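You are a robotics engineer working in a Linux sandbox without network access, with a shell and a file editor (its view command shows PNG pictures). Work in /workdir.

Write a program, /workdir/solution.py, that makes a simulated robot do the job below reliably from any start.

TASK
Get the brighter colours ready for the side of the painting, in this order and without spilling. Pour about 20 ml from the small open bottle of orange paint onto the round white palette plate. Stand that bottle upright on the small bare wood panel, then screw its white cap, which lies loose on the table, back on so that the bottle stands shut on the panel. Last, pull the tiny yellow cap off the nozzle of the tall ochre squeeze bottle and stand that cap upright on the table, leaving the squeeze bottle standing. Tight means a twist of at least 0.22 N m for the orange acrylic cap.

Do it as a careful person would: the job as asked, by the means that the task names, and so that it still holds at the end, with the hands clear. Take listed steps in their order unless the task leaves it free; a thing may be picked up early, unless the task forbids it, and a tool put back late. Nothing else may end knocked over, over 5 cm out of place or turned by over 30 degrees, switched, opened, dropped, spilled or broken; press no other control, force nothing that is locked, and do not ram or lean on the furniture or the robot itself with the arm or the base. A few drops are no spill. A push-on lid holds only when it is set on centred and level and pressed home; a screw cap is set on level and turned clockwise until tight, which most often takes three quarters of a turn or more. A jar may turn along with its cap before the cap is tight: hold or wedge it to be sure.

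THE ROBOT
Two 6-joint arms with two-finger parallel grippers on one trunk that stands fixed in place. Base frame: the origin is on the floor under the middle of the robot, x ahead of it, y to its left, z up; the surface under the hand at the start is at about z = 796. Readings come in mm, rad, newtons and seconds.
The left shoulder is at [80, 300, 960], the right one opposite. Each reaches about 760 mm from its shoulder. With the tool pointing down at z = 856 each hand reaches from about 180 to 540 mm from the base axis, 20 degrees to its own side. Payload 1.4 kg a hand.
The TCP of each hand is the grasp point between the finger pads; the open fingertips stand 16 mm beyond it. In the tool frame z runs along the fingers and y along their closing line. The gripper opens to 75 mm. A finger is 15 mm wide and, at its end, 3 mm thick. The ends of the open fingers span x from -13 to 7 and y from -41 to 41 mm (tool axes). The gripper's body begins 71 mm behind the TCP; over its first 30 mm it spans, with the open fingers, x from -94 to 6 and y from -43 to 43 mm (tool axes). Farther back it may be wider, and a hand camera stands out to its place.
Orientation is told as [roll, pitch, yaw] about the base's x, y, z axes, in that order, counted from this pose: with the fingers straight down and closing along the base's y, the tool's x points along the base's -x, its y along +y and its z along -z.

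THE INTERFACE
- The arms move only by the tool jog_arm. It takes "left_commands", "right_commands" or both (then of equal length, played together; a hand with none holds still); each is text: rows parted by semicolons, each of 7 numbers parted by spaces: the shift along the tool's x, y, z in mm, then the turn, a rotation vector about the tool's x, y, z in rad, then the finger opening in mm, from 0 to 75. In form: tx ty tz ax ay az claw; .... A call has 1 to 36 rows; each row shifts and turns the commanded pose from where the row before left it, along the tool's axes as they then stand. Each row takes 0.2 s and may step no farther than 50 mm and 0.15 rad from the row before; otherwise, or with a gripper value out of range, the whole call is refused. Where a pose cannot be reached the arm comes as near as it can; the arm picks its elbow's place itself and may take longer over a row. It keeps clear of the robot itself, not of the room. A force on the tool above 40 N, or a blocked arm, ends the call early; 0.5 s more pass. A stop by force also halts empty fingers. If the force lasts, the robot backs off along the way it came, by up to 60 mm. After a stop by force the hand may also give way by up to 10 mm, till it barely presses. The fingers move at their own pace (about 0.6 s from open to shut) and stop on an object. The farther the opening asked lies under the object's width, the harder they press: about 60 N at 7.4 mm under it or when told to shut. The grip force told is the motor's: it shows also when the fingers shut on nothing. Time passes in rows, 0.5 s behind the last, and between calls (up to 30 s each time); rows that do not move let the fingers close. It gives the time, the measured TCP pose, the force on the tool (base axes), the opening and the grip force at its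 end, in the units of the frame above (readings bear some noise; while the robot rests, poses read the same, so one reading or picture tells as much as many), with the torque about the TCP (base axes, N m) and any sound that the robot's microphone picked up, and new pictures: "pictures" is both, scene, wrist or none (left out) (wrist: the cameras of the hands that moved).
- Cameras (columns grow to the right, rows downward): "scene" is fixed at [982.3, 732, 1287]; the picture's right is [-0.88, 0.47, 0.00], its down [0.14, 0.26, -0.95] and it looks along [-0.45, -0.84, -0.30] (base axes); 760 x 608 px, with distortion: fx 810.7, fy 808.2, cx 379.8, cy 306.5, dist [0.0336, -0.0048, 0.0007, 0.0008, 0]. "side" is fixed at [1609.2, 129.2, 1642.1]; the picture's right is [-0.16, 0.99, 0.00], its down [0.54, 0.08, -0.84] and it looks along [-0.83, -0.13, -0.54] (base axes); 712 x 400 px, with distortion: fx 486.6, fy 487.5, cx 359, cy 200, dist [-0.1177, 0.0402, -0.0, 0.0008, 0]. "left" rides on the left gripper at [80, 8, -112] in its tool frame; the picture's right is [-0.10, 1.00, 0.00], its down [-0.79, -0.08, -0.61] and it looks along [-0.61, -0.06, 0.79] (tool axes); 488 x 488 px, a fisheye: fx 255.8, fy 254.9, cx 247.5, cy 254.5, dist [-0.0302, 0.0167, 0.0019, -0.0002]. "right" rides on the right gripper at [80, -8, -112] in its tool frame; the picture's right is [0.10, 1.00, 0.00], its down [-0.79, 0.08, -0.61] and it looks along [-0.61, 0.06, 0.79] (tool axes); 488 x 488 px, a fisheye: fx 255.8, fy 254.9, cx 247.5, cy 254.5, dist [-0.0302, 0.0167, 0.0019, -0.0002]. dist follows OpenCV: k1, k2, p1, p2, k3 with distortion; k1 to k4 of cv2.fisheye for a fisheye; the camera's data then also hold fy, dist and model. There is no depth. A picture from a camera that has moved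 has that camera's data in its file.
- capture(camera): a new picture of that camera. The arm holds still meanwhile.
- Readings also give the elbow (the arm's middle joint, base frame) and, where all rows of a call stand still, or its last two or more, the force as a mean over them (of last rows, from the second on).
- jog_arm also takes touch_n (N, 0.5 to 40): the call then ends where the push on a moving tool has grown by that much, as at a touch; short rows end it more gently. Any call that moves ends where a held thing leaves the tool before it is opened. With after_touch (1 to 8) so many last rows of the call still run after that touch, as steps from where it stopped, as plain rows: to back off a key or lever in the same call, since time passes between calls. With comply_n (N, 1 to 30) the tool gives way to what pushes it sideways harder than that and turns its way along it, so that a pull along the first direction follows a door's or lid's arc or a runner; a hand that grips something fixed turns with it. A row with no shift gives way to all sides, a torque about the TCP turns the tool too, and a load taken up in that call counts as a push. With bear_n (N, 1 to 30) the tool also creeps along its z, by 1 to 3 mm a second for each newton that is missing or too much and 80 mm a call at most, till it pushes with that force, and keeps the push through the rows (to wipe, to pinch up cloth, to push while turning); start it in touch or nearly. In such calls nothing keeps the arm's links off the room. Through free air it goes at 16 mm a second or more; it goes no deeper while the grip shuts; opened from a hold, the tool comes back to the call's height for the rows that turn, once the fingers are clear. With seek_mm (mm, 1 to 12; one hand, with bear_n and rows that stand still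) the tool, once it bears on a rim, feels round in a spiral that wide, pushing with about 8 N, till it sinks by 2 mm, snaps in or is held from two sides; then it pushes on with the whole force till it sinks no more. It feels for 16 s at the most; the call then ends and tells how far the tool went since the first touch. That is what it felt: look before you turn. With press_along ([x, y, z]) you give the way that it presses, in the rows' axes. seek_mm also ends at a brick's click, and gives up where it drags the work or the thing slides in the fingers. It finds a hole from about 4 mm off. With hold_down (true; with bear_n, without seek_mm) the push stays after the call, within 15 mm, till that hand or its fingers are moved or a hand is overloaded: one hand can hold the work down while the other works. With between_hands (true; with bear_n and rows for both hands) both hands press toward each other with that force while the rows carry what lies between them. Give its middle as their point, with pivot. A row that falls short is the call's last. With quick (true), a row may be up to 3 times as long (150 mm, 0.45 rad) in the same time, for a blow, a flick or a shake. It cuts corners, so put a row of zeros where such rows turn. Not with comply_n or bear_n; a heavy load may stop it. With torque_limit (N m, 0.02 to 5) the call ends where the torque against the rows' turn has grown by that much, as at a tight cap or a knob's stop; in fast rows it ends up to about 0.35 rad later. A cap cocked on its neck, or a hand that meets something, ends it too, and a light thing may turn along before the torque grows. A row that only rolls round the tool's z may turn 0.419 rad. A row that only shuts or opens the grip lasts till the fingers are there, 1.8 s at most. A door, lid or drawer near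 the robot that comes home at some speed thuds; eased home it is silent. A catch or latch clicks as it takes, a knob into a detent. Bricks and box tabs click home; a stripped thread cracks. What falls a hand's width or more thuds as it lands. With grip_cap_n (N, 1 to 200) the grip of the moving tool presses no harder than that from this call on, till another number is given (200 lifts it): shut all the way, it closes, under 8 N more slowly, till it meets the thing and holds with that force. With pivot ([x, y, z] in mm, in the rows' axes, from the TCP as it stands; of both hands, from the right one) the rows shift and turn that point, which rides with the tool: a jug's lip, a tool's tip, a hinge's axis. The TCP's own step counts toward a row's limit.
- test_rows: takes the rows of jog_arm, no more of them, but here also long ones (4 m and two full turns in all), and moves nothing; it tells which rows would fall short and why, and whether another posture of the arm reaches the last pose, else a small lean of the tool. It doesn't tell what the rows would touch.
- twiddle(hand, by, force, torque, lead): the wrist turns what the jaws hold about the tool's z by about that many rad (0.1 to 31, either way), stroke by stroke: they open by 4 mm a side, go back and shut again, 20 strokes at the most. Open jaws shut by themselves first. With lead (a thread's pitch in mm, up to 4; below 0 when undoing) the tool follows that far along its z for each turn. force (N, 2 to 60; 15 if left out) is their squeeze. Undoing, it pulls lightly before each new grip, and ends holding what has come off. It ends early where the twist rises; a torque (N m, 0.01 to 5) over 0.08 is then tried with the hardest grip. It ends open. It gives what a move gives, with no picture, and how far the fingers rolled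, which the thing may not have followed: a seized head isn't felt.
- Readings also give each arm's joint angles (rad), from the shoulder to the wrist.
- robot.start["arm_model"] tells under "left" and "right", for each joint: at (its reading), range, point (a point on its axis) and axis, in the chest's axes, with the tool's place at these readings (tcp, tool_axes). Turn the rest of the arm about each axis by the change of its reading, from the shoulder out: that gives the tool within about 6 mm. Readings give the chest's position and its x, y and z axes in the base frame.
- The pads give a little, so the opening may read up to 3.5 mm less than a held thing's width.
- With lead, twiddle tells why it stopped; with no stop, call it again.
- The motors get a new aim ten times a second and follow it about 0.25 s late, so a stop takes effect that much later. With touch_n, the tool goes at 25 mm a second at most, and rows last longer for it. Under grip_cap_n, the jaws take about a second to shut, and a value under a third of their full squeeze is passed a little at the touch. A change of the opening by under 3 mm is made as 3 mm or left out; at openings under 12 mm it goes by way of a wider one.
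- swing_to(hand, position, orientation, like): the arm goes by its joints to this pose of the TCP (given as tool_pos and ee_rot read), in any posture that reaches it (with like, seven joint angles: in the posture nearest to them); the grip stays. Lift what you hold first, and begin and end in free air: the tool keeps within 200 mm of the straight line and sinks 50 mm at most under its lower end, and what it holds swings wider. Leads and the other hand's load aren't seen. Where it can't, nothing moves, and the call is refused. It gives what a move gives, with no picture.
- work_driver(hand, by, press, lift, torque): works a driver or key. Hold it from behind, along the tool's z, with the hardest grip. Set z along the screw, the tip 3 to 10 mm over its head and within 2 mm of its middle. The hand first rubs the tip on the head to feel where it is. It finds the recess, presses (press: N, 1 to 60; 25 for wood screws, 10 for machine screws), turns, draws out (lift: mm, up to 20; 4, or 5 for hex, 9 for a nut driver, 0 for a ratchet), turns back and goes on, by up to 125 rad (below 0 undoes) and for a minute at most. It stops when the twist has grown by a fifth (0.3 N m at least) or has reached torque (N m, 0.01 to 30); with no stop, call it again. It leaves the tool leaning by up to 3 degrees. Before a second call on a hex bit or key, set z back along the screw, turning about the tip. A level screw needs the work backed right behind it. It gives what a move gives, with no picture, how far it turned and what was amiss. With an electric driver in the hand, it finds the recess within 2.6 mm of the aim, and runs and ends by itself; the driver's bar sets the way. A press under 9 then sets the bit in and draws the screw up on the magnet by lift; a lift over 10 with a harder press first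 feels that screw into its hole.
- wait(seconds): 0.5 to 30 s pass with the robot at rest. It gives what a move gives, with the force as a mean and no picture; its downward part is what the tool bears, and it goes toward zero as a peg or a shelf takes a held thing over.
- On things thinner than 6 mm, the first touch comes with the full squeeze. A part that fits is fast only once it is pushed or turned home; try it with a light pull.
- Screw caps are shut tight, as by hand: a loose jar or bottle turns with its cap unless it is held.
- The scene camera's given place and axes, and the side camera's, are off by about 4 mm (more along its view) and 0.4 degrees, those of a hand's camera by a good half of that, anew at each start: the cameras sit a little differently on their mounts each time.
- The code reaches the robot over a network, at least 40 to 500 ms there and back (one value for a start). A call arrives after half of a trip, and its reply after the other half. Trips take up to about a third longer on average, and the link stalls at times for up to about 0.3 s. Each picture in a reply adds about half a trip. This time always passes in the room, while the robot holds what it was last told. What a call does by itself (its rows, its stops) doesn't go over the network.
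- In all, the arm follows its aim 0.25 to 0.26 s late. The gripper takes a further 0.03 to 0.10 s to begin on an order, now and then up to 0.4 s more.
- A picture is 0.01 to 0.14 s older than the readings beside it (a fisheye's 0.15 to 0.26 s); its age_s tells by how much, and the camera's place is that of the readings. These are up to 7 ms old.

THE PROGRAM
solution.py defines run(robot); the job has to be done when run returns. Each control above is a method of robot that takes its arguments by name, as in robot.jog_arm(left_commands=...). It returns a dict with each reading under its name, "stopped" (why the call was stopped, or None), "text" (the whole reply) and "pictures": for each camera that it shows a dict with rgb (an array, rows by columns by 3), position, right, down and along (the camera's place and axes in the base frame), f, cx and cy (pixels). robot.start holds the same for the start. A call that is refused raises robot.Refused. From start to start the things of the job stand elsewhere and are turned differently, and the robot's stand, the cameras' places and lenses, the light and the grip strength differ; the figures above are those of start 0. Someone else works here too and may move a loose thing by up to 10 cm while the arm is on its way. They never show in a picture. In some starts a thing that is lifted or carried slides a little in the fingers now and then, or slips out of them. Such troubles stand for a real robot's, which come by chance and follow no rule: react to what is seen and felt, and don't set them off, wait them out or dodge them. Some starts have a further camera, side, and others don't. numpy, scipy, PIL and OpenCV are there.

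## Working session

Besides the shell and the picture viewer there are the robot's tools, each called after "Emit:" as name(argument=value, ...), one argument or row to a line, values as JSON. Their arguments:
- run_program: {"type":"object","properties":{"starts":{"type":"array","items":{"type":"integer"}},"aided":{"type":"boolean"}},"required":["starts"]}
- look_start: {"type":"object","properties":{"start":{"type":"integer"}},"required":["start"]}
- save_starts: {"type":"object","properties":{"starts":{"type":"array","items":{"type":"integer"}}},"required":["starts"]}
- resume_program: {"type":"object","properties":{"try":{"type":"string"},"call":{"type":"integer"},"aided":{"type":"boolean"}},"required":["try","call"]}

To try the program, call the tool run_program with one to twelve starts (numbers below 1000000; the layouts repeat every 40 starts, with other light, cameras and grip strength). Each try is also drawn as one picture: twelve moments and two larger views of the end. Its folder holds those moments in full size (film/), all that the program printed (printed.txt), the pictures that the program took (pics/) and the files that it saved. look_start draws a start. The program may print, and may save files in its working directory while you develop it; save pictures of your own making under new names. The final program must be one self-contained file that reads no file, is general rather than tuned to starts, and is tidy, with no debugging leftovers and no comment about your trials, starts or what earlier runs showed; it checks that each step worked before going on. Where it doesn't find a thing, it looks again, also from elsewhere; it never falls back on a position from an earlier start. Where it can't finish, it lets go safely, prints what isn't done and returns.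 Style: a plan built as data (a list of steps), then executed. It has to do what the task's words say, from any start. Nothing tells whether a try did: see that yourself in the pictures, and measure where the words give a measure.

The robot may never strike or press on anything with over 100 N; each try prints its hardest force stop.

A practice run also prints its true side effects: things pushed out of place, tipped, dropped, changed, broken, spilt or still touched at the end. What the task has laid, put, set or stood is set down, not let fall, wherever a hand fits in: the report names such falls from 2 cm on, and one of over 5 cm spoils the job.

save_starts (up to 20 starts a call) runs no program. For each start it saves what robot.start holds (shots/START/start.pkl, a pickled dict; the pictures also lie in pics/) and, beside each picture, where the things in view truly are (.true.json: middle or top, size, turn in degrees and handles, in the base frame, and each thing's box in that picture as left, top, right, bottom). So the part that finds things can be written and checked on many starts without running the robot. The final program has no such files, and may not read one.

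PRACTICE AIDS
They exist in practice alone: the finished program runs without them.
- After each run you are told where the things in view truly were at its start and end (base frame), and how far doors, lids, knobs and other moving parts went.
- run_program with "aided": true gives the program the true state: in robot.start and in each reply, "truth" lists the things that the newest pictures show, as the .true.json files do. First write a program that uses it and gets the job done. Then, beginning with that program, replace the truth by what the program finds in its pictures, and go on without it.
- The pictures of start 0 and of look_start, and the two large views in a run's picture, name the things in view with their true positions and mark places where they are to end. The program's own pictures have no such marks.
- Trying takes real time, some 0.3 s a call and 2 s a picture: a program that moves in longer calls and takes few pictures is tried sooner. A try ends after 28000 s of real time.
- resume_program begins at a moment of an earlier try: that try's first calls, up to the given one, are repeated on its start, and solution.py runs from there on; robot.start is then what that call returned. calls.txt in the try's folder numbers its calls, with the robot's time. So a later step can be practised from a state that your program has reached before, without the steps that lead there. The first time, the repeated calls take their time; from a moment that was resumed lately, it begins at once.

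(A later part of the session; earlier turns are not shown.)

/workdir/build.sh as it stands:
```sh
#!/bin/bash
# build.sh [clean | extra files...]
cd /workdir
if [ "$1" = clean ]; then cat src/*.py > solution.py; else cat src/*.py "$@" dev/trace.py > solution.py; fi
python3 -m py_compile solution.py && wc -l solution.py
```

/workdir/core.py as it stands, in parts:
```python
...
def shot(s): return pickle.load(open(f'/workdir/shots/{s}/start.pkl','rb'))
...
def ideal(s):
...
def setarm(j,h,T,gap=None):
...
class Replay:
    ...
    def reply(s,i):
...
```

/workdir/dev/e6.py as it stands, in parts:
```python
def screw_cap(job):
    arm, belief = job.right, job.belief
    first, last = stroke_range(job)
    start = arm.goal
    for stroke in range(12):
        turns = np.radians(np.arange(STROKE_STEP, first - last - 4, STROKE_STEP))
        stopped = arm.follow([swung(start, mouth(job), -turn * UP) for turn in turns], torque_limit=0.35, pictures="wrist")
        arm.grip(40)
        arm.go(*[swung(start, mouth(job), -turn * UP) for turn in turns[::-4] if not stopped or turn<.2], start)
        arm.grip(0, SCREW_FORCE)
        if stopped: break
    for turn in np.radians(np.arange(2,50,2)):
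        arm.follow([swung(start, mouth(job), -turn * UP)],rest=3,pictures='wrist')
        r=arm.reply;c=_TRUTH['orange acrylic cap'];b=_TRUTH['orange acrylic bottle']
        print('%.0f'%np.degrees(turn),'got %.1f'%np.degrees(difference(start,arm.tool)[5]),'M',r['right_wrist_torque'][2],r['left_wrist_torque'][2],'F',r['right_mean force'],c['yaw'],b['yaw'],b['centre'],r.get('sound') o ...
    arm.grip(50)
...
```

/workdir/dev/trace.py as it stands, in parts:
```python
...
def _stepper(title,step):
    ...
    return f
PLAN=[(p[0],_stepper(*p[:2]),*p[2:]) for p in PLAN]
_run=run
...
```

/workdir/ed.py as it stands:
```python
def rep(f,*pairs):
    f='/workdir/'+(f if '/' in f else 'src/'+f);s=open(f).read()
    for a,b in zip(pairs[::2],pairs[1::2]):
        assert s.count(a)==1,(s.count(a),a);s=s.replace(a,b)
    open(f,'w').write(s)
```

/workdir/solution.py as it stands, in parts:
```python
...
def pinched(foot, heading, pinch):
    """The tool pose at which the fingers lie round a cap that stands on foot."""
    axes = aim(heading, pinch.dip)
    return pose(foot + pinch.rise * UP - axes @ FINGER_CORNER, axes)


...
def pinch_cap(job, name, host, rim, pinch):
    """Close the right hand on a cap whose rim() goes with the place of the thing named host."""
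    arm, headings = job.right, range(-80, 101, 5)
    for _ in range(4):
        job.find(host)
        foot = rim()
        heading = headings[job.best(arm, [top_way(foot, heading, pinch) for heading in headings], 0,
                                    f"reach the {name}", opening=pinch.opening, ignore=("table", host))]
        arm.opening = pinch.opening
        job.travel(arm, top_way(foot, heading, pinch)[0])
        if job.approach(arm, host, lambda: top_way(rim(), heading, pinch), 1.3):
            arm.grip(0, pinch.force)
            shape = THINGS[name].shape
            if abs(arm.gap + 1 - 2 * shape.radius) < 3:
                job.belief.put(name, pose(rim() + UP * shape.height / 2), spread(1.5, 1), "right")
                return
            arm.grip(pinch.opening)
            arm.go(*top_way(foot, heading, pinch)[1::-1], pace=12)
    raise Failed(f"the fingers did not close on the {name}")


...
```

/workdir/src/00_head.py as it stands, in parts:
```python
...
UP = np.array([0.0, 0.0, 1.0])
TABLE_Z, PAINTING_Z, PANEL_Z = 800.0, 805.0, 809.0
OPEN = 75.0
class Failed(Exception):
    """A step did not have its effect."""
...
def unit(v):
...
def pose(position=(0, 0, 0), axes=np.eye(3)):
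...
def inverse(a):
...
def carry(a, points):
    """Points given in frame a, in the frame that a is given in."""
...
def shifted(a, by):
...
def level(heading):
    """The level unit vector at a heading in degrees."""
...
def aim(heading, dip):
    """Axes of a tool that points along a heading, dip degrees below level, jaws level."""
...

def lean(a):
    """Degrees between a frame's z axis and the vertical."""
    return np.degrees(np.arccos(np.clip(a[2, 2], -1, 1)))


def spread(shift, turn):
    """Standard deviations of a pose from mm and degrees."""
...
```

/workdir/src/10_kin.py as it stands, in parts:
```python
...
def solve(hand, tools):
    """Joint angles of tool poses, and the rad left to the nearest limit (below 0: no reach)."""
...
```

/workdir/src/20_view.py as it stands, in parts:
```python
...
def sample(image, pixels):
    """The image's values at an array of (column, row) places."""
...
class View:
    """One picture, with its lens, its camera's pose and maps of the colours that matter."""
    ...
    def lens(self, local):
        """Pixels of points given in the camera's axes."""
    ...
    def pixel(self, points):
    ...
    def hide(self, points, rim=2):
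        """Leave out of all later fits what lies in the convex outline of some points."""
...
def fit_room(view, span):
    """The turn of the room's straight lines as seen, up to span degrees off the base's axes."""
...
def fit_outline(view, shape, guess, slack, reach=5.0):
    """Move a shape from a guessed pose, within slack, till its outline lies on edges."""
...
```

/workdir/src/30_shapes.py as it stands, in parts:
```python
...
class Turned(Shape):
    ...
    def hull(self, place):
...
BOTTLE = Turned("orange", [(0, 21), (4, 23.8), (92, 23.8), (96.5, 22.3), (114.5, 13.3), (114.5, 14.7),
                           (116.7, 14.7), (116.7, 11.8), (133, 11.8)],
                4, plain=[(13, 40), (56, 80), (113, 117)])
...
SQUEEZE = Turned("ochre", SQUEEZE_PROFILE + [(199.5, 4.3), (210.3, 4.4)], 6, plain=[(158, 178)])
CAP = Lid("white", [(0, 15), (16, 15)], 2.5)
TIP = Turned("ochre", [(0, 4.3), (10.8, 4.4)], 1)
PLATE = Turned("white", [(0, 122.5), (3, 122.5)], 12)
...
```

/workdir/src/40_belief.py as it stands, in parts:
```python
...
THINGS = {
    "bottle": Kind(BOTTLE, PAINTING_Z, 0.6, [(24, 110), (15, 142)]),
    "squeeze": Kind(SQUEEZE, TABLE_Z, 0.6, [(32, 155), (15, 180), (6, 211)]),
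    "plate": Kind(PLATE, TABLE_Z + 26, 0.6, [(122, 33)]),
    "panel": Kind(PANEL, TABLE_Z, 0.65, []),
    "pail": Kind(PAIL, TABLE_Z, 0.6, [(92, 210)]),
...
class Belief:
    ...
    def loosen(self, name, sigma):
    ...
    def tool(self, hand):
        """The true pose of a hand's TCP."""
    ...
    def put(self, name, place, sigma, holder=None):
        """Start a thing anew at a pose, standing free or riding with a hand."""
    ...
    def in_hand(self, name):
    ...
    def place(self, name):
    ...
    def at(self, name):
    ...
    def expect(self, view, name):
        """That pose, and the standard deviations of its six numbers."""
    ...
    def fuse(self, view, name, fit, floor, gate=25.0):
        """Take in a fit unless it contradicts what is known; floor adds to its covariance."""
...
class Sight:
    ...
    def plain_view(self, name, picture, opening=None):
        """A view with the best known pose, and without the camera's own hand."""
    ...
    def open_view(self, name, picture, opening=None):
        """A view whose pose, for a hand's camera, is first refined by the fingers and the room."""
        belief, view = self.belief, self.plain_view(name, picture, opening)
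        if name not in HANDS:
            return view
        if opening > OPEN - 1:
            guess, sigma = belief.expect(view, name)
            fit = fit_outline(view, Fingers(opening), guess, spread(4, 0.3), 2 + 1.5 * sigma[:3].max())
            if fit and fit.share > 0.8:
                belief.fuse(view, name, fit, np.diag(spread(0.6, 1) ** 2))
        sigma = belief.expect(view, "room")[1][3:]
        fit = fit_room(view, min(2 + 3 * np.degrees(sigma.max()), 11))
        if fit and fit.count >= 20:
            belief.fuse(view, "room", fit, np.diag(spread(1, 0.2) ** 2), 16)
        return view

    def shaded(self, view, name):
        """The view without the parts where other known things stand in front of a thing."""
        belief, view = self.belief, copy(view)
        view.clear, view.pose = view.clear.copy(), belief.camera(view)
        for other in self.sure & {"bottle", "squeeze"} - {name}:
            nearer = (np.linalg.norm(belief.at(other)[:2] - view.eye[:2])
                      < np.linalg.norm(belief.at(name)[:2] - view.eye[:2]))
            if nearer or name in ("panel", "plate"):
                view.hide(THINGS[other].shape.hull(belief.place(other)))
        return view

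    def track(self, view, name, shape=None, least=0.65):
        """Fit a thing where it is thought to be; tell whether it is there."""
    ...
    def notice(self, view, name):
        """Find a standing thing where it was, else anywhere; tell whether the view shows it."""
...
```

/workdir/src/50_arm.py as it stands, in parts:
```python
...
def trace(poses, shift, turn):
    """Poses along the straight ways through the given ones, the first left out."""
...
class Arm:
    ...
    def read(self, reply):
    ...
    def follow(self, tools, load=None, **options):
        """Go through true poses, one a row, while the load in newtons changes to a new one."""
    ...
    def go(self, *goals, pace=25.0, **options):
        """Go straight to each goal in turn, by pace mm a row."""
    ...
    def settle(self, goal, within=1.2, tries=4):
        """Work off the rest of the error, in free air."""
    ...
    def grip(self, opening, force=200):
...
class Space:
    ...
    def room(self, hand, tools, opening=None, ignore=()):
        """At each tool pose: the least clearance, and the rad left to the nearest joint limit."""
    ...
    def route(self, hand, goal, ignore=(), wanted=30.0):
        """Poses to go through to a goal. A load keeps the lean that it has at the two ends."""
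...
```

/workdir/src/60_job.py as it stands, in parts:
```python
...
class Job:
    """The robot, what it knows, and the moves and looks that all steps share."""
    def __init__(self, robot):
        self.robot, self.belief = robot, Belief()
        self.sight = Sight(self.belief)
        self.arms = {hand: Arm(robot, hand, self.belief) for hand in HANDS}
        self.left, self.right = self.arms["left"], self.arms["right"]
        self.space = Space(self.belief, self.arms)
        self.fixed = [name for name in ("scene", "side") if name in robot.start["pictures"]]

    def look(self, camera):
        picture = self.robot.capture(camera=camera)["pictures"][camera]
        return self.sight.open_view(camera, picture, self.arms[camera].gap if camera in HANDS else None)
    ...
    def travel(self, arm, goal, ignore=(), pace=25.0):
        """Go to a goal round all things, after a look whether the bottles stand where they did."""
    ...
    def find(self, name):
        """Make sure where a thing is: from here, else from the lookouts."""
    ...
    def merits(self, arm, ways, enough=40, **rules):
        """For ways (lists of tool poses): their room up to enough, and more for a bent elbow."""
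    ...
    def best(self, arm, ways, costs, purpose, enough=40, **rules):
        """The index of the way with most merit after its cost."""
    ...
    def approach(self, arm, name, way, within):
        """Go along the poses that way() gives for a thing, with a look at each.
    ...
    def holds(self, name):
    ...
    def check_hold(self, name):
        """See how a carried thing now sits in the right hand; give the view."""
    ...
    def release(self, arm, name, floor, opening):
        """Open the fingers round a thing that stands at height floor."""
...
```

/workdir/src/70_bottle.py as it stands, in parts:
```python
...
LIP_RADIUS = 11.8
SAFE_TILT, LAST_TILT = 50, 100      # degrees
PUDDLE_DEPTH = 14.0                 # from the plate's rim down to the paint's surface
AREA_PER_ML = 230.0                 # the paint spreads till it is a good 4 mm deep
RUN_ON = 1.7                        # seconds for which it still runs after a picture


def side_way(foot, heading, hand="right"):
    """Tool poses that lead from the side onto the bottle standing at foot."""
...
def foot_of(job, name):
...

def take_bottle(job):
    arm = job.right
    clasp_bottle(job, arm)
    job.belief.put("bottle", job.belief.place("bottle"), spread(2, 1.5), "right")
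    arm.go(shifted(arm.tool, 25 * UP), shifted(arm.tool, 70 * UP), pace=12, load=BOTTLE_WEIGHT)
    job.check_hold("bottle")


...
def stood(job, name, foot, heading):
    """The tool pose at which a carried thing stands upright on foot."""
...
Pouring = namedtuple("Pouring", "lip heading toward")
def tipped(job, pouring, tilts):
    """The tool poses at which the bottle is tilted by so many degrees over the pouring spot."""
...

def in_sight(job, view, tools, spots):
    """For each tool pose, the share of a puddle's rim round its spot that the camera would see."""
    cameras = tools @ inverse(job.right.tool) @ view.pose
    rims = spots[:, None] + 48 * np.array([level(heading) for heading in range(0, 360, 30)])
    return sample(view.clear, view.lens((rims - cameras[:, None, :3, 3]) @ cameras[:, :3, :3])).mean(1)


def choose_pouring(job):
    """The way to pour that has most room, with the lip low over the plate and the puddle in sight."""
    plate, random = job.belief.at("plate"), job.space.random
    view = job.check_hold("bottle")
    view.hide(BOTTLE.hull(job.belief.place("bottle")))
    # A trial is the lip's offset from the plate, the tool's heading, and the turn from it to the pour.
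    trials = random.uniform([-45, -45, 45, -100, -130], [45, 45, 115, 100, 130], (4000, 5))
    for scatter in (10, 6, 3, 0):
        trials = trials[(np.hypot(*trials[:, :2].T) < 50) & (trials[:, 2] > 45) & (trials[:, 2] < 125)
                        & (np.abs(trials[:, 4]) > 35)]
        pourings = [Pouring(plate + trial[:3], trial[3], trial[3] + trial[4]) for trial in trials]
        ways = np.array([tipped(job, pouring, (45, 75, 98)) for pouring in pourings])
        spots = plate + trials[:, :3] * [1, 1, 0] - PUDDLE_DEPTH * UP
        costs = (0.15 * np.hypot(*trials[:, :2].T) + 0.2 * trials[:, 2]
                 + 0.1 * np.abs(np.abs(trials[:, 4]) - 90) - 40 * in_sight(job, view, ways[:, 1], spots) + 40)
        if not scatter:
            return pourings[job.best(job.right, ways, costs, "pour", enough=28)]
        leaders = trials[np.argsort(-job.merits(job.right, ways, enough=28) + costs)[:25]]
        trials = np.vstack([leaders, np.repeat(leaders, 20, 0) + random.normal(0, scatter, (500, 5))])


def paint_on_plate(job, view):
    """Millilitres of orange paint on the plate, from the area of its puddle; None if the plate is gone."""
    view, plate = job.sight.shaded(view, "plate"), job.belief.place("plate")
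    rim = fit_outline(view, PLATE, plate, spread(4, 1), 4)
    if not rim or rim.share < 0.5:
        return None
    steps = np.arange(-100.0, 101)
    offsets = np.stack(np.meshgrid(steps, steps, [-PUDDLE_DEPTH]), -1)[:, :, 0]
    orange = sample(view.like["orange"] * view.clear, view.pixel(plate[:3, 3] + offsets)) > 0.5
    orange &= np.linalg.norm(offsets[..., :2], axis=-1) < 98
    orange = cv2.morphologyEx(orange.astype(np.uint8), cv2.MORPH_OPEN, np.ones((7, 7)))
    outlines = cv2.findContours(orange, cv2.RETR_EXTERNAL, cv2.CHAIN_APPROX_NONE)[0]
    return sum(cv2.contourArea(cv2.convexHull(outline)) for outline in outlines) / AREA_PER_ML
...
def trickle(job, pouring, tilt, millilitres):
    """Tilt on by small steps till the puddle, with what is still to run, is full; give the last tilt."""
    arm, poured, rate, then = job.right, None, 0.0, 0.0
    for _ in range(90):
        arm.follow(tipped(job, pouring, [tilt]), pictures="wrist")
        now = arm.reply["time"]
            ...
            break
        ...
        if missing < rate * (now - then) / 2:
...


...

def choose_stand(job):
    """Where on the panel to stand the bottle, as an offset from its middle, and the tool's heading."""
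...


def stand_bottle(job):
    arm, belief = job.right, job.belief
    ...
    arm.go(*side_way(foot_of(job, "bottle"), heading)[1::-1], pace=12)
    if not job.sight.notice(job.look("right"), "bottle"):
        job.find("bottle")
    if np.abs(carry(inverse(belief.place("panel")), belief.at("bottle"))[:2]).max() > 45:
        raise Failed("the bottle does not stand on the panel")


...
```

```bash
cd /workdir && python3 - <<'E'
from ed import rep
rep('40_belief.py',
'''        sigma = belief.expect(view, "room")[1][3:]
        fit = fit_room(view, min(2 + 3 * np.degrees(sigma.max()), 11))
        if fit and fit.count >= 20:
            belief.fuse(view, "room", fit, np.diag(spread(1, 0.2) ** 2), 16)
''','''        span = min(2 + 3 * np.degrees(belief.expect(view, "room")[1][3:].max()), 11)
        fit = fit_room(view, span)
        if fit and fit.count >= 7.5 * span:     # the wider the search, the more lines must agree
            belief.fuse(view, "room", fit, np.diag(spread(1, 0.35) ** 2), 16)
''',
'''    def shaded(self, view, name):''','''    def shaded(self, view, name, rim=2):''',
'''view.hide(THINGS[other].shape.hull(belief.place(other)))''','''view.hide(THINGS[other].shape.hull(belief.place(other)), rim)''')
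s=open('src/70_bottle.py').read()
a=s.index('def in_sight');b=s.index('def choose_stand')
s=s[:a]+'''def in_sight(job, view, tools, spots):
    """For each tool pose, the share of a full puddle round its spot that the camera would see."""
    cameras = tools @ inverse(job.right.tool) @ view.pose
    ring = np.array([level(heading) for heading in range(0, 360, 30)])
    puddles = spots[:, None] + np.vstack([22 * ring[::2], 46 * ring])
    return sample(view.clear, view.lens((puddles - cameras[:, None, :3, 3]) @ cameras[:, :3, :3])).mean(1)


def choose_pouring(job):
    """The way to pour that has most room, with the lip low over the plate and the puddle in sight."""
    plate, random = job.belief.at("plate"), job.space.random
    view = job.sight.shaded(job.check_hold("bottle"), "plate", BOTTLE_RIM)
    # A trial is the lip's offset from the plate, the tool's heading, and the turn from it to the pour.
    trials = random.uniform([-45, -45, 45, -100, -130], [45, 45, 115, 100, 130], (4000, 5))
    for scatter in (10, 6, 3, 0):
        trials = trials[(np.hypot(*trials[:, :2].T) < 50) & (trials[:, 2] > 45) & (trials[:, 2] < 125)
                        & (np.abs(trials[:, 4]) > 35)]
        pourings = [Pouring(plate + trial[:3], trial[3], trial[3] + trial[4]) for trial in trials]
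        ways = np.array([tipped(job, pouring, (CARRY_TILT, FIRST_TILT, 80, LAST_TILT)) for pouring in pourings])
        spots = plate + trials[:, :3] * [1, 1, 0] - PUDDLE_DEPTH * UP
        hidden = 2 - in_sight(job, view, ways[:, 2], spots) - in_sight(job, view, ways[:, 3], spots)
        costs = (0.15 * np.hypot(*trials[:, :2].T) + 0.2 * trials[:, 2]
                 + 0.1 * np.abs(np.abs(trials[:, 4]) - 90) + 50 * hidden)
        if not scatter:
            return pourings[job.best(job.right, ways, costs, "pour", enough=28)]
        leaders = trials[np.argsort(-job.merits(job.right, ways, enough=28) + costs)[:25]]
        trials = np.vstack([leaders, np.repeat(leaders, 20, 0) + random.normal(0, scatter, (500, 5))])


def paint_on_plate(job, view):
    """Millilitres of orange paint on the plate, from the area of its puddle; None if the plate is gone."""
    view, plate = job.sight.shaded(view, "plate", BOTTLE_RIM), job.belief.place("plate")
    rim = fit_outline(view, PLATE, plate, spread(4, 1), 4)
    if not rim or rim.share < 0.5:
        return None
    steps = np.arange(-100.0, 101)
    offsets = np.stack(np.meshgrid(steps, steps, [-PUDDLE_DEPTH]), -1)[:, :, 0]
    orange = sample(view.like["orange"] * view.clear, view.pixel(plate[:3, 3] + offsets)) > 0.5
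    orange &= np.linalg.norm(offsets[..., :2], axis=-1) < 98
    orange = cv2.morphologyEx(orange.astype(np.uint8), cv2.MORPH_OPEN, np.ones((7, 7)))
    outlines = cv2.findContours(orange, cv2.RETR_EXTERNAL, cv2.CHAIN_APPROX_NONE)[0]
    return sum(cv2.contourArea(cv2.convexHull(outline)) for outline in outlines) / AREA_PER_ML


def lean_over_plate(job):
    """Bring the bottle over the plate and tilt it to short of pouring; give the way to pour."""
    arm = job.right
    for _ in range(4):
        job.find("plate")
        pouring, plate = choose_pouring(job), job.belief.at("plate")
        job.travel(arm, tipped(job, pouring, [CARRY_TILT])[0], pace=15)
        for tilt in (CARRY_TILT, FIRST_TILT):
            arm.go(*tipped(job, pouring, [(CARRY_TILT + tilt) / 2, tilt]), pace=15)
            there = job.sight.notice(job.check_hold("bottle"), "plate")
            if not there or np.linalg.norm(job.belief.at("plate") - plate) > 20:
                arm.go(*tipped(job, pouring, [CARRY_TILT]), pace=15)
                break
        else:
            arm.settle(tipped(job, pouring, [FIRST_TILT])[0], 4)
            return pouring
    raise Failed("the plate was not under the bottle")


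def trickle(job, pouring, tilt, millilitres):
    """Tilt on by small steps till the puddle, with what is still to run, is full; give the last tilt."""
    arm, last_tilt, history = job.right, LAST_TILT, []
    for _ in range(60):
        arm.follow(tipped(job, pouring, [tilt]), rest=3, pictures="wrist")
        seen = paint_on_plate(job, job.sight.plain_view("right", arm.reply["pictures"]["right"], arm.gap))
        if seen is None or not job.holds("bottle"):
            break
        history.append((arm.reply["time"], seen))
        seconds, grown = np.subtract(history[-1], history[-2:][0])
        rate = max(grown, 0) / max(seconds, 1)
        if seen + (RUN_ON + seconds / 2) * rate > millilitres or tilt >= last_tilt and rate < 0.1:
            break
        if seen - history[0][1] < 0.3:
            step = 1.5
        else:
            step = np.clip(0.6 * (millilitres + 2 - seen - FLOW_LAG * rate) / ML_PER_DEGREE, 0, 1)
        if seen - history[0][1] > 2:       # whatever the pictures show, so much more tilt must do
            last_tilt = min(last_tilt, tilt + (millilitres - seen) / ML_PER_DEGREE + 1)
        tilt = min(tilt + step, last_tilt)
    arm.go(*tipped(job, pouring, [tilt - 6, tilt - 12]), pace=15)
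    return tilt


def pour(job, millilitres):
    """Pour while the hand's camera measures the puddle, and top it up if it is short."""
    arm, pouring = job.right, None
    for _ in range(4):
        if job.poured > 0.87 * millilitres:
            break
        if pouring is None:
            pouring, tilt = lean_over_plate(job), FIRST_TILT
        tilt = trickle(job, pouring, tilt, millilitres) - 2
        job.robot.wait(seconds=1.5)
        seen = paint_on_plate(job, job.check_hold("bottle"))
        job.poured = job.poured if seen is None else seen
        if seen is None or job.poured > 0.87 * millilitres:
            arm.go(*tipped(job, pouring, np.linspace(tilt - 15, CARRY_TILT, 4)), pace=15)
            pouring = None
    if job.poured <= 0.87 * millilitres:
        raise Failed("too little paint came out")
    print(f"About {job.poured:.0f} ml of paint lie on the plate.")


'''+s[b:]
s=s.replace('''SAFE_TILT, LAST_TILT = 50, 100      # degrees
''','''CARRY_TILT, FIRST_TILT, LAST_TILT = 40, 64, 97
BOTTLE_RIM = 5                      # pixels round the bottle that do not count as paint
''').replace('''RUN_ON = 1.7                        # seconds for which it still runs after a picture
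''','''ML_PER_DEGREE = 4.3                 # what more tilt lets out in the end
FLOW_LAG = 4.0                      # seconds by which the flow trails the tilt
RUN_ON = 1.7                        # seconds for which it still runs after a picture
''')
open('src/70_bottle.py','w').write(s)
rep('60_job.py','''if name in robot.start["pictures"]]
''','''if name in robot.start["pictures"]]
        self.homes = {hand: shifted(arm.tool, 130 * UP) for hand, arm in self.arms.items()}
        self.poured, self.free_spot = 0.0, None
''')
E
cat > t17.py <<'E'
import core,sys
from core import *
for s in (map(int,sys.argv[1:]) if sys.argv[1:] else range(40)):
    j=ideal(s);b=j.belief;T00=j.right.tool;pic0=shot(s)['pictures']['right']
    v0=View('right',pic0);rel=inverse(T00)@v0.told
    foot=foot_of(j,'bottle');hs=range(-100,101,5)
    h=hs[j.best(j.right,[side_way(foot,h) for h in hs],0,'x',opening=OPEN,ignore=('table','bottle'))]
    setarm(j,'right',side_way(foot,h)[2],47);b.put('bottle',b.place('bottle'),spread(1,1),'right')
    setarm(j,'right',shifted(j.right.tool,70*UP),47)
    def ch(name):
        c=j.right.tool@rel;p=dict(pic0,position=c[:3,3],right=c[:3,0],down=c[:3,1],along=c[:3,2]);return j.sight.plain_view('right',p,47)
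    j.check_hold=ch
    try:
        t=time.time();p=choose_pouring(j);W=tipped(j,p,(40,64,80,90,97));r,m=j.space.room('right',W)
        v=j.sight.shaded(ch(0),'plate',5);sp=np.tile(p.lip*[1,1,0]+(b.at('plate')[2]-14)*UP,(5,1))
        rt=j.space.route('right',W[0]);
        print('%2d'%s,'lip',(p.lip-b.at('plate')).round(),'h %4.0f turn %4.0f'%(p.heading,p.toward-p.heading),'room %.0f m %.2f J3 %.2f'%(r.min(),m.min(),solve('right',W)[0][:,2].min()),'sight',in_sight(j,v,W,sp)[2:],'vias',len(rt)-1,'%.1fs'%(time.time()-t))
    except Failed as e: print(s,e)
E
timeout 550 python3 t17.py
```

```text
 0 lip [-35.  32. 101.] h  -32 turn  -99 room 18 m 0.40 J3 0.85 sight [1. 1. 1.] vias 1 0.8s
 1 lip [-3.  1. 98.] h   -7 turn  -99 room 32 m 0.47 J3 1.09 sight [1. 1. 1.] vias 0 0.7s
 2 lip [-8. -3. 99.] h  -19 turn -100 room 29 m 0.48 J3 1.12 sight [1. 1. 1.] vias 0 0.7s
 3 lip [-1. -2. 98.] h    0 turn  -94 room 33 m 0.38 J3 1.21 sight [1. 1. 1.] vias 0 0.7s
 4 lip [-32.  15.  98.] h  -23 turn  -96 room 33 m 0.49 J3 1.12 sight [1. 1. 1.] vias 1 0.8s
 5 lip [-40.   4.  99.] h   -7 turn  -93 room 33 m 0.39 J3 1.08 sight [1. 1. 1.] vias 0 0.6s
 6 lip [  2.   1. 102.] h  -19 turn  -92 room 33 m 0.39 J3 1.14 sight [1. 1. 1.] vias 0 0.7s
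 7 lip [ -4.   3. 100.] h   -8 turn  -94 room 31 m 0.41 J3 1.09 sight [1. 1. 1.] vias 0 0.7s
 8 lip [-3.  8. 97.] h   -5 turn  -97 room 32 m 0.43 J3 1.10 sight [1. 1. 1.] vias 0 0.7s
 9 lip [-44.  13.  99.] h   -3 turn  -96 room 32 m 0.41 J3 1.02 sight [1. 1. 1.] vias 0 0.6s
10 lip [-43.  19.  98.] h  -17 turn  -97 room 33 m 0.46 J3 0.99 sight [1. 1. 1.] vias 1 0.7s
11 lip [-6. -2. 98.] h   -9 turn  -97 room 33 m 0.46 J3 1.11 sight [1. 1. 1.] vias 0 0.7s
12 lip [-34.  29. 105.] h   -9 turn  -96 room 29 m 0.32 J3 0.77 sight [1. 1. 1.] vias 0 0.6s
13 lip [ 1.  1. 99.] h   -7 turn  -95 room 33 m 0.41 J3 1.17 sight [1. 1. 1.] vias 0 0.7s
14 lip [-0. -1. 98.] h   -7 turn  -97 room 31 m 0.45 J3 1.09 sight [1. 1. 1.] vias 0 0.7s
15 lip [-37.  -8.  99.] h    4 turn  -97 room 33 m 0.39 J3 1.11 sight [1. 1. 1.] vias 0 0.6s
16 lip [-44. -10. 100.] h  -10 turn  -98 room 33 m 0.47 J3 1.02 sight [1. 1. 1.] vias 0 0.6s
17 lip [-44.  12. 100.] h  -16 turn  -95 room 33 m 0.42 J3 0.87 sight [1. 1. 1.] vias 0 0.6s
18 lip [-45.  -2.  99.] h    8 turn  -97 room 33 m 0.39 J3 1.10 sight [1. 1. 1.] vias 0 0.6s
19 lip [-45.  12. 103.] h    3 turn  -97 room 28 m 0.41 J3 1.06 sight [1. 1. 1.] vias 0 0.6s
20 lip [-37.  -8.  99.] h    4 turn  -97 room 33 m 0.39 J3 1.11 sight [1. 1. 1.] vias 0 0.6s
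21 lip [-1. -1. 99.] h   -3 turn  -94 room 33 m 0.40 J3 1.11 sight [1. 1. 1.] vias 0 0.7s
22 lip [-37.  -8.  99.] h    4 turn  -97 room 33 m 0.39 J3 1.11 sight [1. 1. 1.] vias 0 0.6s
23 lip [-45. -13. 100.] h   -1 turn  -96 room 33 m 0.41 J3 1.10 sight [1. 1. 1.] vias 0 0.6s
24 lip [ 30.  11. 125.] h  -62 turn  -40 room 26 m 0.53 J3 0.98 sight [1.   0.78 0.61] vias 1 0.9s
25 lip [ 14. -27. 108.] h   -2 turn  -82 room 13 m 0.36 J3 0.95 sight [1. 1. 1.] vias 2 0.9s
26 lip [-3.  0. 99.] h   -7 turn  -97 room 33 m 0.45 J3 1.11 sight [1. 1. 1.] vias 0 0.7s
27 lip [ -1.  -1. 100.] h   -8 turn  -96 room 33 m 0.42 J3 1.19 sight [1. 1. 1.] vias 0 0.7s
28 lip [-5.  0. 98.] h   -2 turn  -93 room 33 m 0.39 J3 1.14 sight [1. 1. 1.] vias 0 0.7s
29 lip [-40.  14. 101.] h  -22 turn  -96 room 32 m 0.44 J3 0.89 sight [1. 1. 1.] vias 1 0.8s
30 lip [-36.  -7.  99.] h    2 turn  -95 room 33 m 0.39 J3 1.10 sight [1. 1. 1.] vias 0 0.6s
31 lip [-48.  -1. 100.] h    4 turn  -93 room 33 m 0.38 J3 1.10 sight [1. 1. 1.] vias 0 0.6s
32 lip [-43.  23. 101.] h  -15 turn  -97 room 30 m 0.38 J3 0.83 sight [1. 1. 1.] vias 1 0.7s
33 lip [-25.   2.  98.] h  -38 turn  -98 room 29 m 0.48 J3 1.12 sight [1. 1. 1.] vias 1 0.8s
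34 lip [ 2. -3. 98.] h  -13 turn  -96 room 33 m 0.43 J3 1.13 sight [1. 1. 1.] vias 0 0.7s
35 lip [-14.  12.  97.] h  -25 turn  -98 room 30 m 0.52 J3 1.10 sight [1. 1. 1.] vias 1 0.8s
36 lip [-47.   2.  99.] h    8 turn  -97 room 33 m 0.39 J3 1.10 sight [1. 1. 1.] vias 0 0.6s
37 lip [-32.  37. 105.] h  -20 turn  -98 room 31 m 0.29 J3 0.74 sight [1. 1. 1.] vias 1 0.7s
38 lip [-37. -11. 100.] h   -4 turn  -97 room 33 m 0.42 J3 1.10 sight [1. 1. 1.] vias 0 0.6s
39 lip [-42.  26.  98.] h  -22 turn  -95 room 33 m 0.43 J3 0.88 sight [1.   1.   0.99] vias 1 0.7s
```

```bash
cd /workdir && grep -n "CARRY_TILT, FIRST_TILT, LAST_TILT\|self.homes\|7.5 \* span" src/*.py | head; cat > src/80_caps.py <<'E'


# ---------------------------------------------------------------- the two caps

FINGER_CORNER = np.array([5.6, 0, 16.0])    # the fingers' lowest point when the tool dips

# How a cap is taken from above: the tool's dips (the best first), the fingers' opening and
# force, and how far their lowest point lies over the cap's rim and beyond its axis.
Pinch = namedtuple("Pinch", "dips opening force rise beyond")
PINCHES = {"cap": Pinch((50,), 50, 30, 3.5, 0), "tip": Pinch((46, 39, 32, 25), 32, 15, 2, 1.5)}
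TABLE_DIP = 44                      # with less, the hand's camera would touch the table
SEAT_DEPTH = 9.0                    # how far the white cap sinks over the neck before it is turned
SCREW_FORCE, SCREW_OPENING = 50, 42
SNUG_TWIST, TIGHT_TWIST = 0.35, 0.55    # N m
TIP_PULL = 3.0                      # newtons


def pinched(name, foot, heading, dip):
    """The tool pose at which the fingers lie round a cap that stands on foot."""
    pinch, axes = PINCHES[name], aim(heading, dip)
    return pose(foot + pinch.rise * UP + pinch.beyond * level(heading) - axes @ FINGER_CORNER, axes)


def from_above(tool):
    """Tool poses that lead from above to a given one."""
    back = -unit(tool[:3, 2] * [1, 1, 0])
    return [shifted(tool, 65 * UP + 35 * back), shifted(tool, 24 * UP + 8 * back), tool]


def pinch_cap(job, name, host, rim):
    """Close the right hand on a cap whose rim() goes with the place of the thing named host."""
    arm, pinch, shape = job.right, PINCHES[name], THINGS[name].shape
    trials = [(heading, dip) for heading in range(-80, 101, 5) for dip in pinch.dips]
    costs = np.array([0.4 * (pinch.dips[0] - dip) for _, dip in trials])
    for _ in range(4):
        job.find(host)
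        ways = [from_above(pinched(name, rim(), *trial)) for trial in trials]
        index = job.best(arm, ways, costs, f"reach the {name}", opening=pinch.opening, ignore=("table", host))
        arm.opening = pinch.opening
        job.travel(arm, ways[index][0])
        if job.approach(arm, host, lambda: from_above(pinched(name, rim(), *trials[index])), 1.4):
            arm.grip(0, pinch.force)
            if abs(arm.gap + 0.7 - 2 * shape.radius) < 3:
                job.belief.put(name, pose(rim() + UP * shape.height / 2), spread(1.5, 1), "right")
                return
            arm.grip(pinch.opening)
            arm.go(*from_above(arm.goal)[1::-1], pace=12)
    raise Failed(f"the fingers did not close on the {name}")


def take_cap(job):
    if job.belief.holder["cap"]:
        return
    pinch_cap(job, "cap", "cap", lambda: foot_of(job, "cap"))
    if job.free_spot is None:
        job.free_spot = job.belief.at("cap") * [1, 1, 0] + TABLE_Z * UP
    job.right.go(shifted(job.right.goal, 30 * UP), pace=8)
    job.check_hold("cap")


def mouth(job):
    return carry(job.belief.place("bottle"), UP * BOTTLE.height / 2)


def stroke_range(job):
    """The first and the last heading of the widest clockwise stroke that has room."""
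    headings, dip = np.arange(110, -61, -5), PINCHES["cap"].dips[0]
    ways = np.array([[pinched("cap", mouth(job) - CAP.height * UP, heading, dip)] for heading in headings])
    merits = job.merits(job.right, ways, enough=20, opening=SCREW_OPENING, ignore=("table", "bottle", "cap"))
    spans = [(first, last) for first in range(len(headings))
             for last in range(first + 5, min(first + 15, len(headings)))]
    first, last = max(spans, key=lambda span: merits[span[0]:span[1] + 1].min() + 1.5 * (span[1] - span[0]))
    return headings[first], headings[last]


def seat_cap(job):
    """Lower the cap over the neck; if it rests on the lip, feel round with a light push."""
    arm, heading = job.right, stroke_range(job)[0]

    def over_mouth(height, aside=0):
        return stood(job, "cap", mouth(job) + height * UP + aside, heading)

    def sunk():
        return mouth(job)[2] - foot_of(job, "cap")[2] > 0.6 * SEAT_DEPTH

    job.travel(arm, over_mouth(35), pace=15)
    for heights in ((35, 10, 5), (10, 5), (10, 5)):
        for height in heights:
            arm.go(over_mouth(height), pace=10)
            arm.settle(over_mouth(height), 2)
            for view in (job.check_hold("cap"), job.look("left")):
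                job.sight.track(view, "bottle")
        arm.settle(over_mouth(4))
        arm.go(over_mouth(-SEAT_DEPTH - 5), pace=3)
        for radius in (2, 4):
            if not sunk():
                arm.go(*[over_mouth(-SEAT_DEPTH - 5, radius * level(angle)) for angle in range(0, 391, 30)],
                       over_mouth(-SEAT_DEPTH - 5))
        job.check_hold("cap")
        if sunk():
            return
    arm.go(over_mouth(35), pace=10)
    raise Failed("the cap did not sink over the neck")


def screw_cap(job):
    """Turn the cap by strokes of the whole arm round its axis, and at the end by small steps."""
    arm, belief = job.right, job.belief
    first, last = stroke_range(job)
    snug, idle = False, []

    def round_cap(headings, push=0):
        return [pinched("cap", foot_of(job, "cap") - push * UP, heading, PINCHES["cap"].dips[0])
                for heading in headings]

    def twist():
        return arm.reply["right_wrist_torque"][2] - np.median(idle[:3] or [0])

    job.release(arm, "cap", foot_of(job, "cap")[2], SCREW_OPENING)
    for _ in range(int(720 / (first - last))):
        arm.go(*round_cap(np.linspace(heading_of(arm.tool), first, 10)))
        job.sight.track(job.look("right"), "cap")
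        arm.settle(round_cap([first])[0], 2.5)
        arm.grip(0, SCREW_FORCE)
        if not job.holds("cap"):
            arm.grip(SCREW_OPENING)
            raise Failed("the cap is not on the neck")
        if snug:
            for tool in round_cap(range(first - 3, last - 1, -3), 3):
                arm.go(tool)
                if twist() > TIGHT_TWIST:
                    break
        else:
            snug = arm.follow(round_cap(np.linspace(first, last, (first - last) // 2), 6), torque_limit=SNUG_TWIST)
            idle += [] if snug else [arm.reply["right_wrist_torque"][2]]
        reached = twist()
        arm.grip(SCREW_OPENING)
        if reached > TIGHT_TWIST:
            print(f"The white cap is tight: it stood a twist of {reached:.2f} N m.")
            arm.go(*from_above(arm.goal)[1::-1], pace=12)
            return
        belief.loosen("cap", spread(1, 0.2))
    raise Failed("the cap did not get tight")


def let_go_of_bottle(job):
    arm = job.left
    arm.grip(OPEN)
    arm.go(*side_way(foot_of(job, "bottle"), heading_of(arm.tool), "left")[1::-1], pace=12)
    job.travel(arm, job.homes["left"])
    check_on_panel(job)


def pull_tip(job):
    arm = job.right
    if job.belief.holder.get("tip"):
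        return
    for _ in range(3):
        pinch_cap(job, "tip", "squeeze",
                  lambda: carry(job.belief.place("squeeze"), UP * (SQUEEZE.height / 2 - TIP.height)))
        grasp = arm.goal
        arm.go(shifted(grasp, 8 * UP), pace=1.5, load=TIP_PULL)
        arm.go(shifted(grasp, 30 * UP), pace=3, load=0)
        if job.holds("tip"):
            view = job.look("right")
            fits = [fit_outline(view, SQUEEZE, shifted(job.belief.seen(view, "squeeze"), rise * UP), spread(4, 2))
                    for rise in (0, arm.tool[2, 3] - grasp[2, 3])]
            standing, lifted = (fit.share if fit else 0 for fit in fits)
            if standing >= lifted:
                job.check_hold("tip")
                return
            arm.go(grasp, pace=3)
        job.release(arm, "tip", TABLE_Z + SQUEEZE.height - TIP.height, PINCHES["tip"].opening)
        arm.go(*from_above(grasp)[1::-1], pace=12)
    raise Failed("the yellow cap did not come off")


def stand_cap(job, name):
    """Stand a cap that the right hand holds on the table, near where the white cap lay."""
    arm, belief, shape = job.right, job.belief, THINGS[name].shape
    dip = max(np.degrees(np.arcsin(-belief.in_hand(name)[2, 2])), TABLE_DIP)

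    def over_spot(height, spot, heading):
        axes = aim(heading, dip)
        place = pose(axes=axes) @ belief.in_hand(name)
        return pose(spot + height * UP - place[:3, 3] - (shape.hull(place)[:, 2].min() - place[2, 3]) * UP, axes)

    spots = [job.free_spot] + [job.free_spot + 20 * level(heading) for heading in range(0, 360, 60)]
    trials = [(spot, heading) for spot in spots for heading in range(-80, 101, 10)]
    costs = np.array([0.5 * np.linalg.norm(spot - job.free_spot) for spot, _ in trials])
    trial = trials[job.best(arm, [from_above(over_spot(0, *trial)) for trial in trials], costs,
                            f"stand the {name} on the table", opening=PINCHES[name].opening, ignore=("table",))]
    job.travel(arm, over_spot(50, *trial), pace=15)
    for height in (50, 12):
        arm.go(over_spot(height, *trial), pace=10)
        job.check_hold(name)
    arm.settle(over_spot(8, *trial), 2)
    for depth in (3, 7, 11, 15):
        arm.go(over_spot(-depth, *trial), pace=3)
        ahead = arm.tool[2, 3] - arm.goal[2, 3]
        if ahead > 4:
            break
    arm.go(shifted(arm.goal, (ahead - 1.5) * UP), pace=3)
    job.release(arm, name, TABLE_Z, PINCHES[name].opening)
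    arm.go(shifted(arm.goal, 25 * UP), pace=8)
    if not job.sight.track(job.look("right"), name):
        raise Failed(f"the {name} does not stand upright")


def withdraw(job):
    job.right.go(shifted(job.right.goal, 50 * UP), pace=15)
    job.travel(job.right, job.homes["right"])
E
cat > src/90_run.py <<'E'


# ---------------------------------------------------------------- the plan

# back: how many steps to go back after a failure; steps that are done already pass at once.
Step = namedtuple("Step", "title action arguments back")
PLAN = [
    Step("find the things", survey, {}, 0),
    Step("take the orange bottle", take_bottle, {}, 0),
    Step("pour 20 ml on the plate", pour, {"millilitres": 20}, 1),
    Step("stand the bottle on the panel", stand_bottle, {}, 2),
    Step("hold the bottle with the left hand", hold_bottle, {}, 0),
    Step("take the white cap", take_cap, {}, 0),
    Step("set the white cap on the neck", seat_cap, {}, 1),
    Step("screw the white cap tight", screw_cap, {}, 2),
    Step("let go of the bottle", let_go_of_bottle, {}, 0),
    Step("pull the yellow cap off", pull_tip, {}, 0),
    Step("stand the yellow cap on the table", stand_cap, {"name": "tip"}, 1),
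    Step("take the hands away", withdraw, {}, 0),
]
SETBACKS = 5


def run(robot):
    job = Job(robot)
    for index, (title, step, arguments, back) in enumerate(PLAN):
        try:
            step(job, **arguments)
        except (Failed, robot.Refused) as error:
            print(f"Could not {title}: {error}.")
            print("Not done:", "; ".join(later[0] for later in PLAN[index:]))
            return
    print("All done.")
E
python3 - <<'E'
from ed import rep
rep('00_head.py','''def lean(a):
    """Degrees between a frame's z axis and the vertical."""
    return np.degrees(np.arccos(np.clip(a[2, 2], -1, 1)))
''','''def heading_of(tool):
    return np.degrees(np.arctan2(tool[1, 2], tool[0, 2]))


def lean(a):
    """Degrees between a frame's z axis and the vertical."""
    return np.degrees(np.arccos(np.clip(a[2, 2], -1, 1)))
''')
rep('70_bottle.py','''def take_bottle(job):
    arm = job.right
''','''def take_bottle(job):
    arm = job.right
    if job.belief.holder["bottle"]:
        return
''','''    if not job.sight.notice(job.look("right"), "bottle"):
        job.find("bottle")
    if np.abs(carry(inverse(belief.place("panel")), belief.at("bottle"))[:2]).max() > 45:
        raise Failed("the bottle does not stand on the panel")
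''','''    check_on_panel(job)
''','''def stand_bottle(job):''','''def check_on_panel(job):
    job.find("bottle")
    if np.abs(carry(inverse(job.belief.place("panel")), job.belief.at("bottle"))[:2]).max() > 45:
        raise Failed("the bottle does not stand on the panel")


def stand_bottle(job):''')
rep('dev/trace.py','PLAN=[(p[0],_stepper(*p[:2]),*p[2:]) for p in PLAN]','PLAN=[Step(p[0],_stepper(*p[:2]),*p[2:]) for p in PLAN]')
E
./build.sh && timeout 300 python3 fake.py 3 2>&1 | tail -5
```

```text
src/40_belief.py:193:        if fit and fit.count >= 7.5 * span:     # the wider the search, the more lines must agree
src/60_job.py:21:        self.homes = {hand: shifted(arm.tool, 130 * UP) for hand, arm in self.arms.items()}
src/70_bottle.py:8:CARRY_TILT, FIRST_TILT, LAST_TILT = 40, 64, 97
1751 solution.py
  failed: take the orange bottle - the fingers did not close on the bottle (call 114)
Could not take the orange bottle: the fingers did not close on the bottle.
Not done: take the orange bottle; pour 20 ml on the plate; stand the bottle on the panel; hold the bottle with the left hand; take the white cap; set the white cap on the neck; screw the white cap tight; let go of the bottle; pull the yellow cap off; stand the yellow cap on the table; take the hands away
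3 calls 80 16.993693113327026
```

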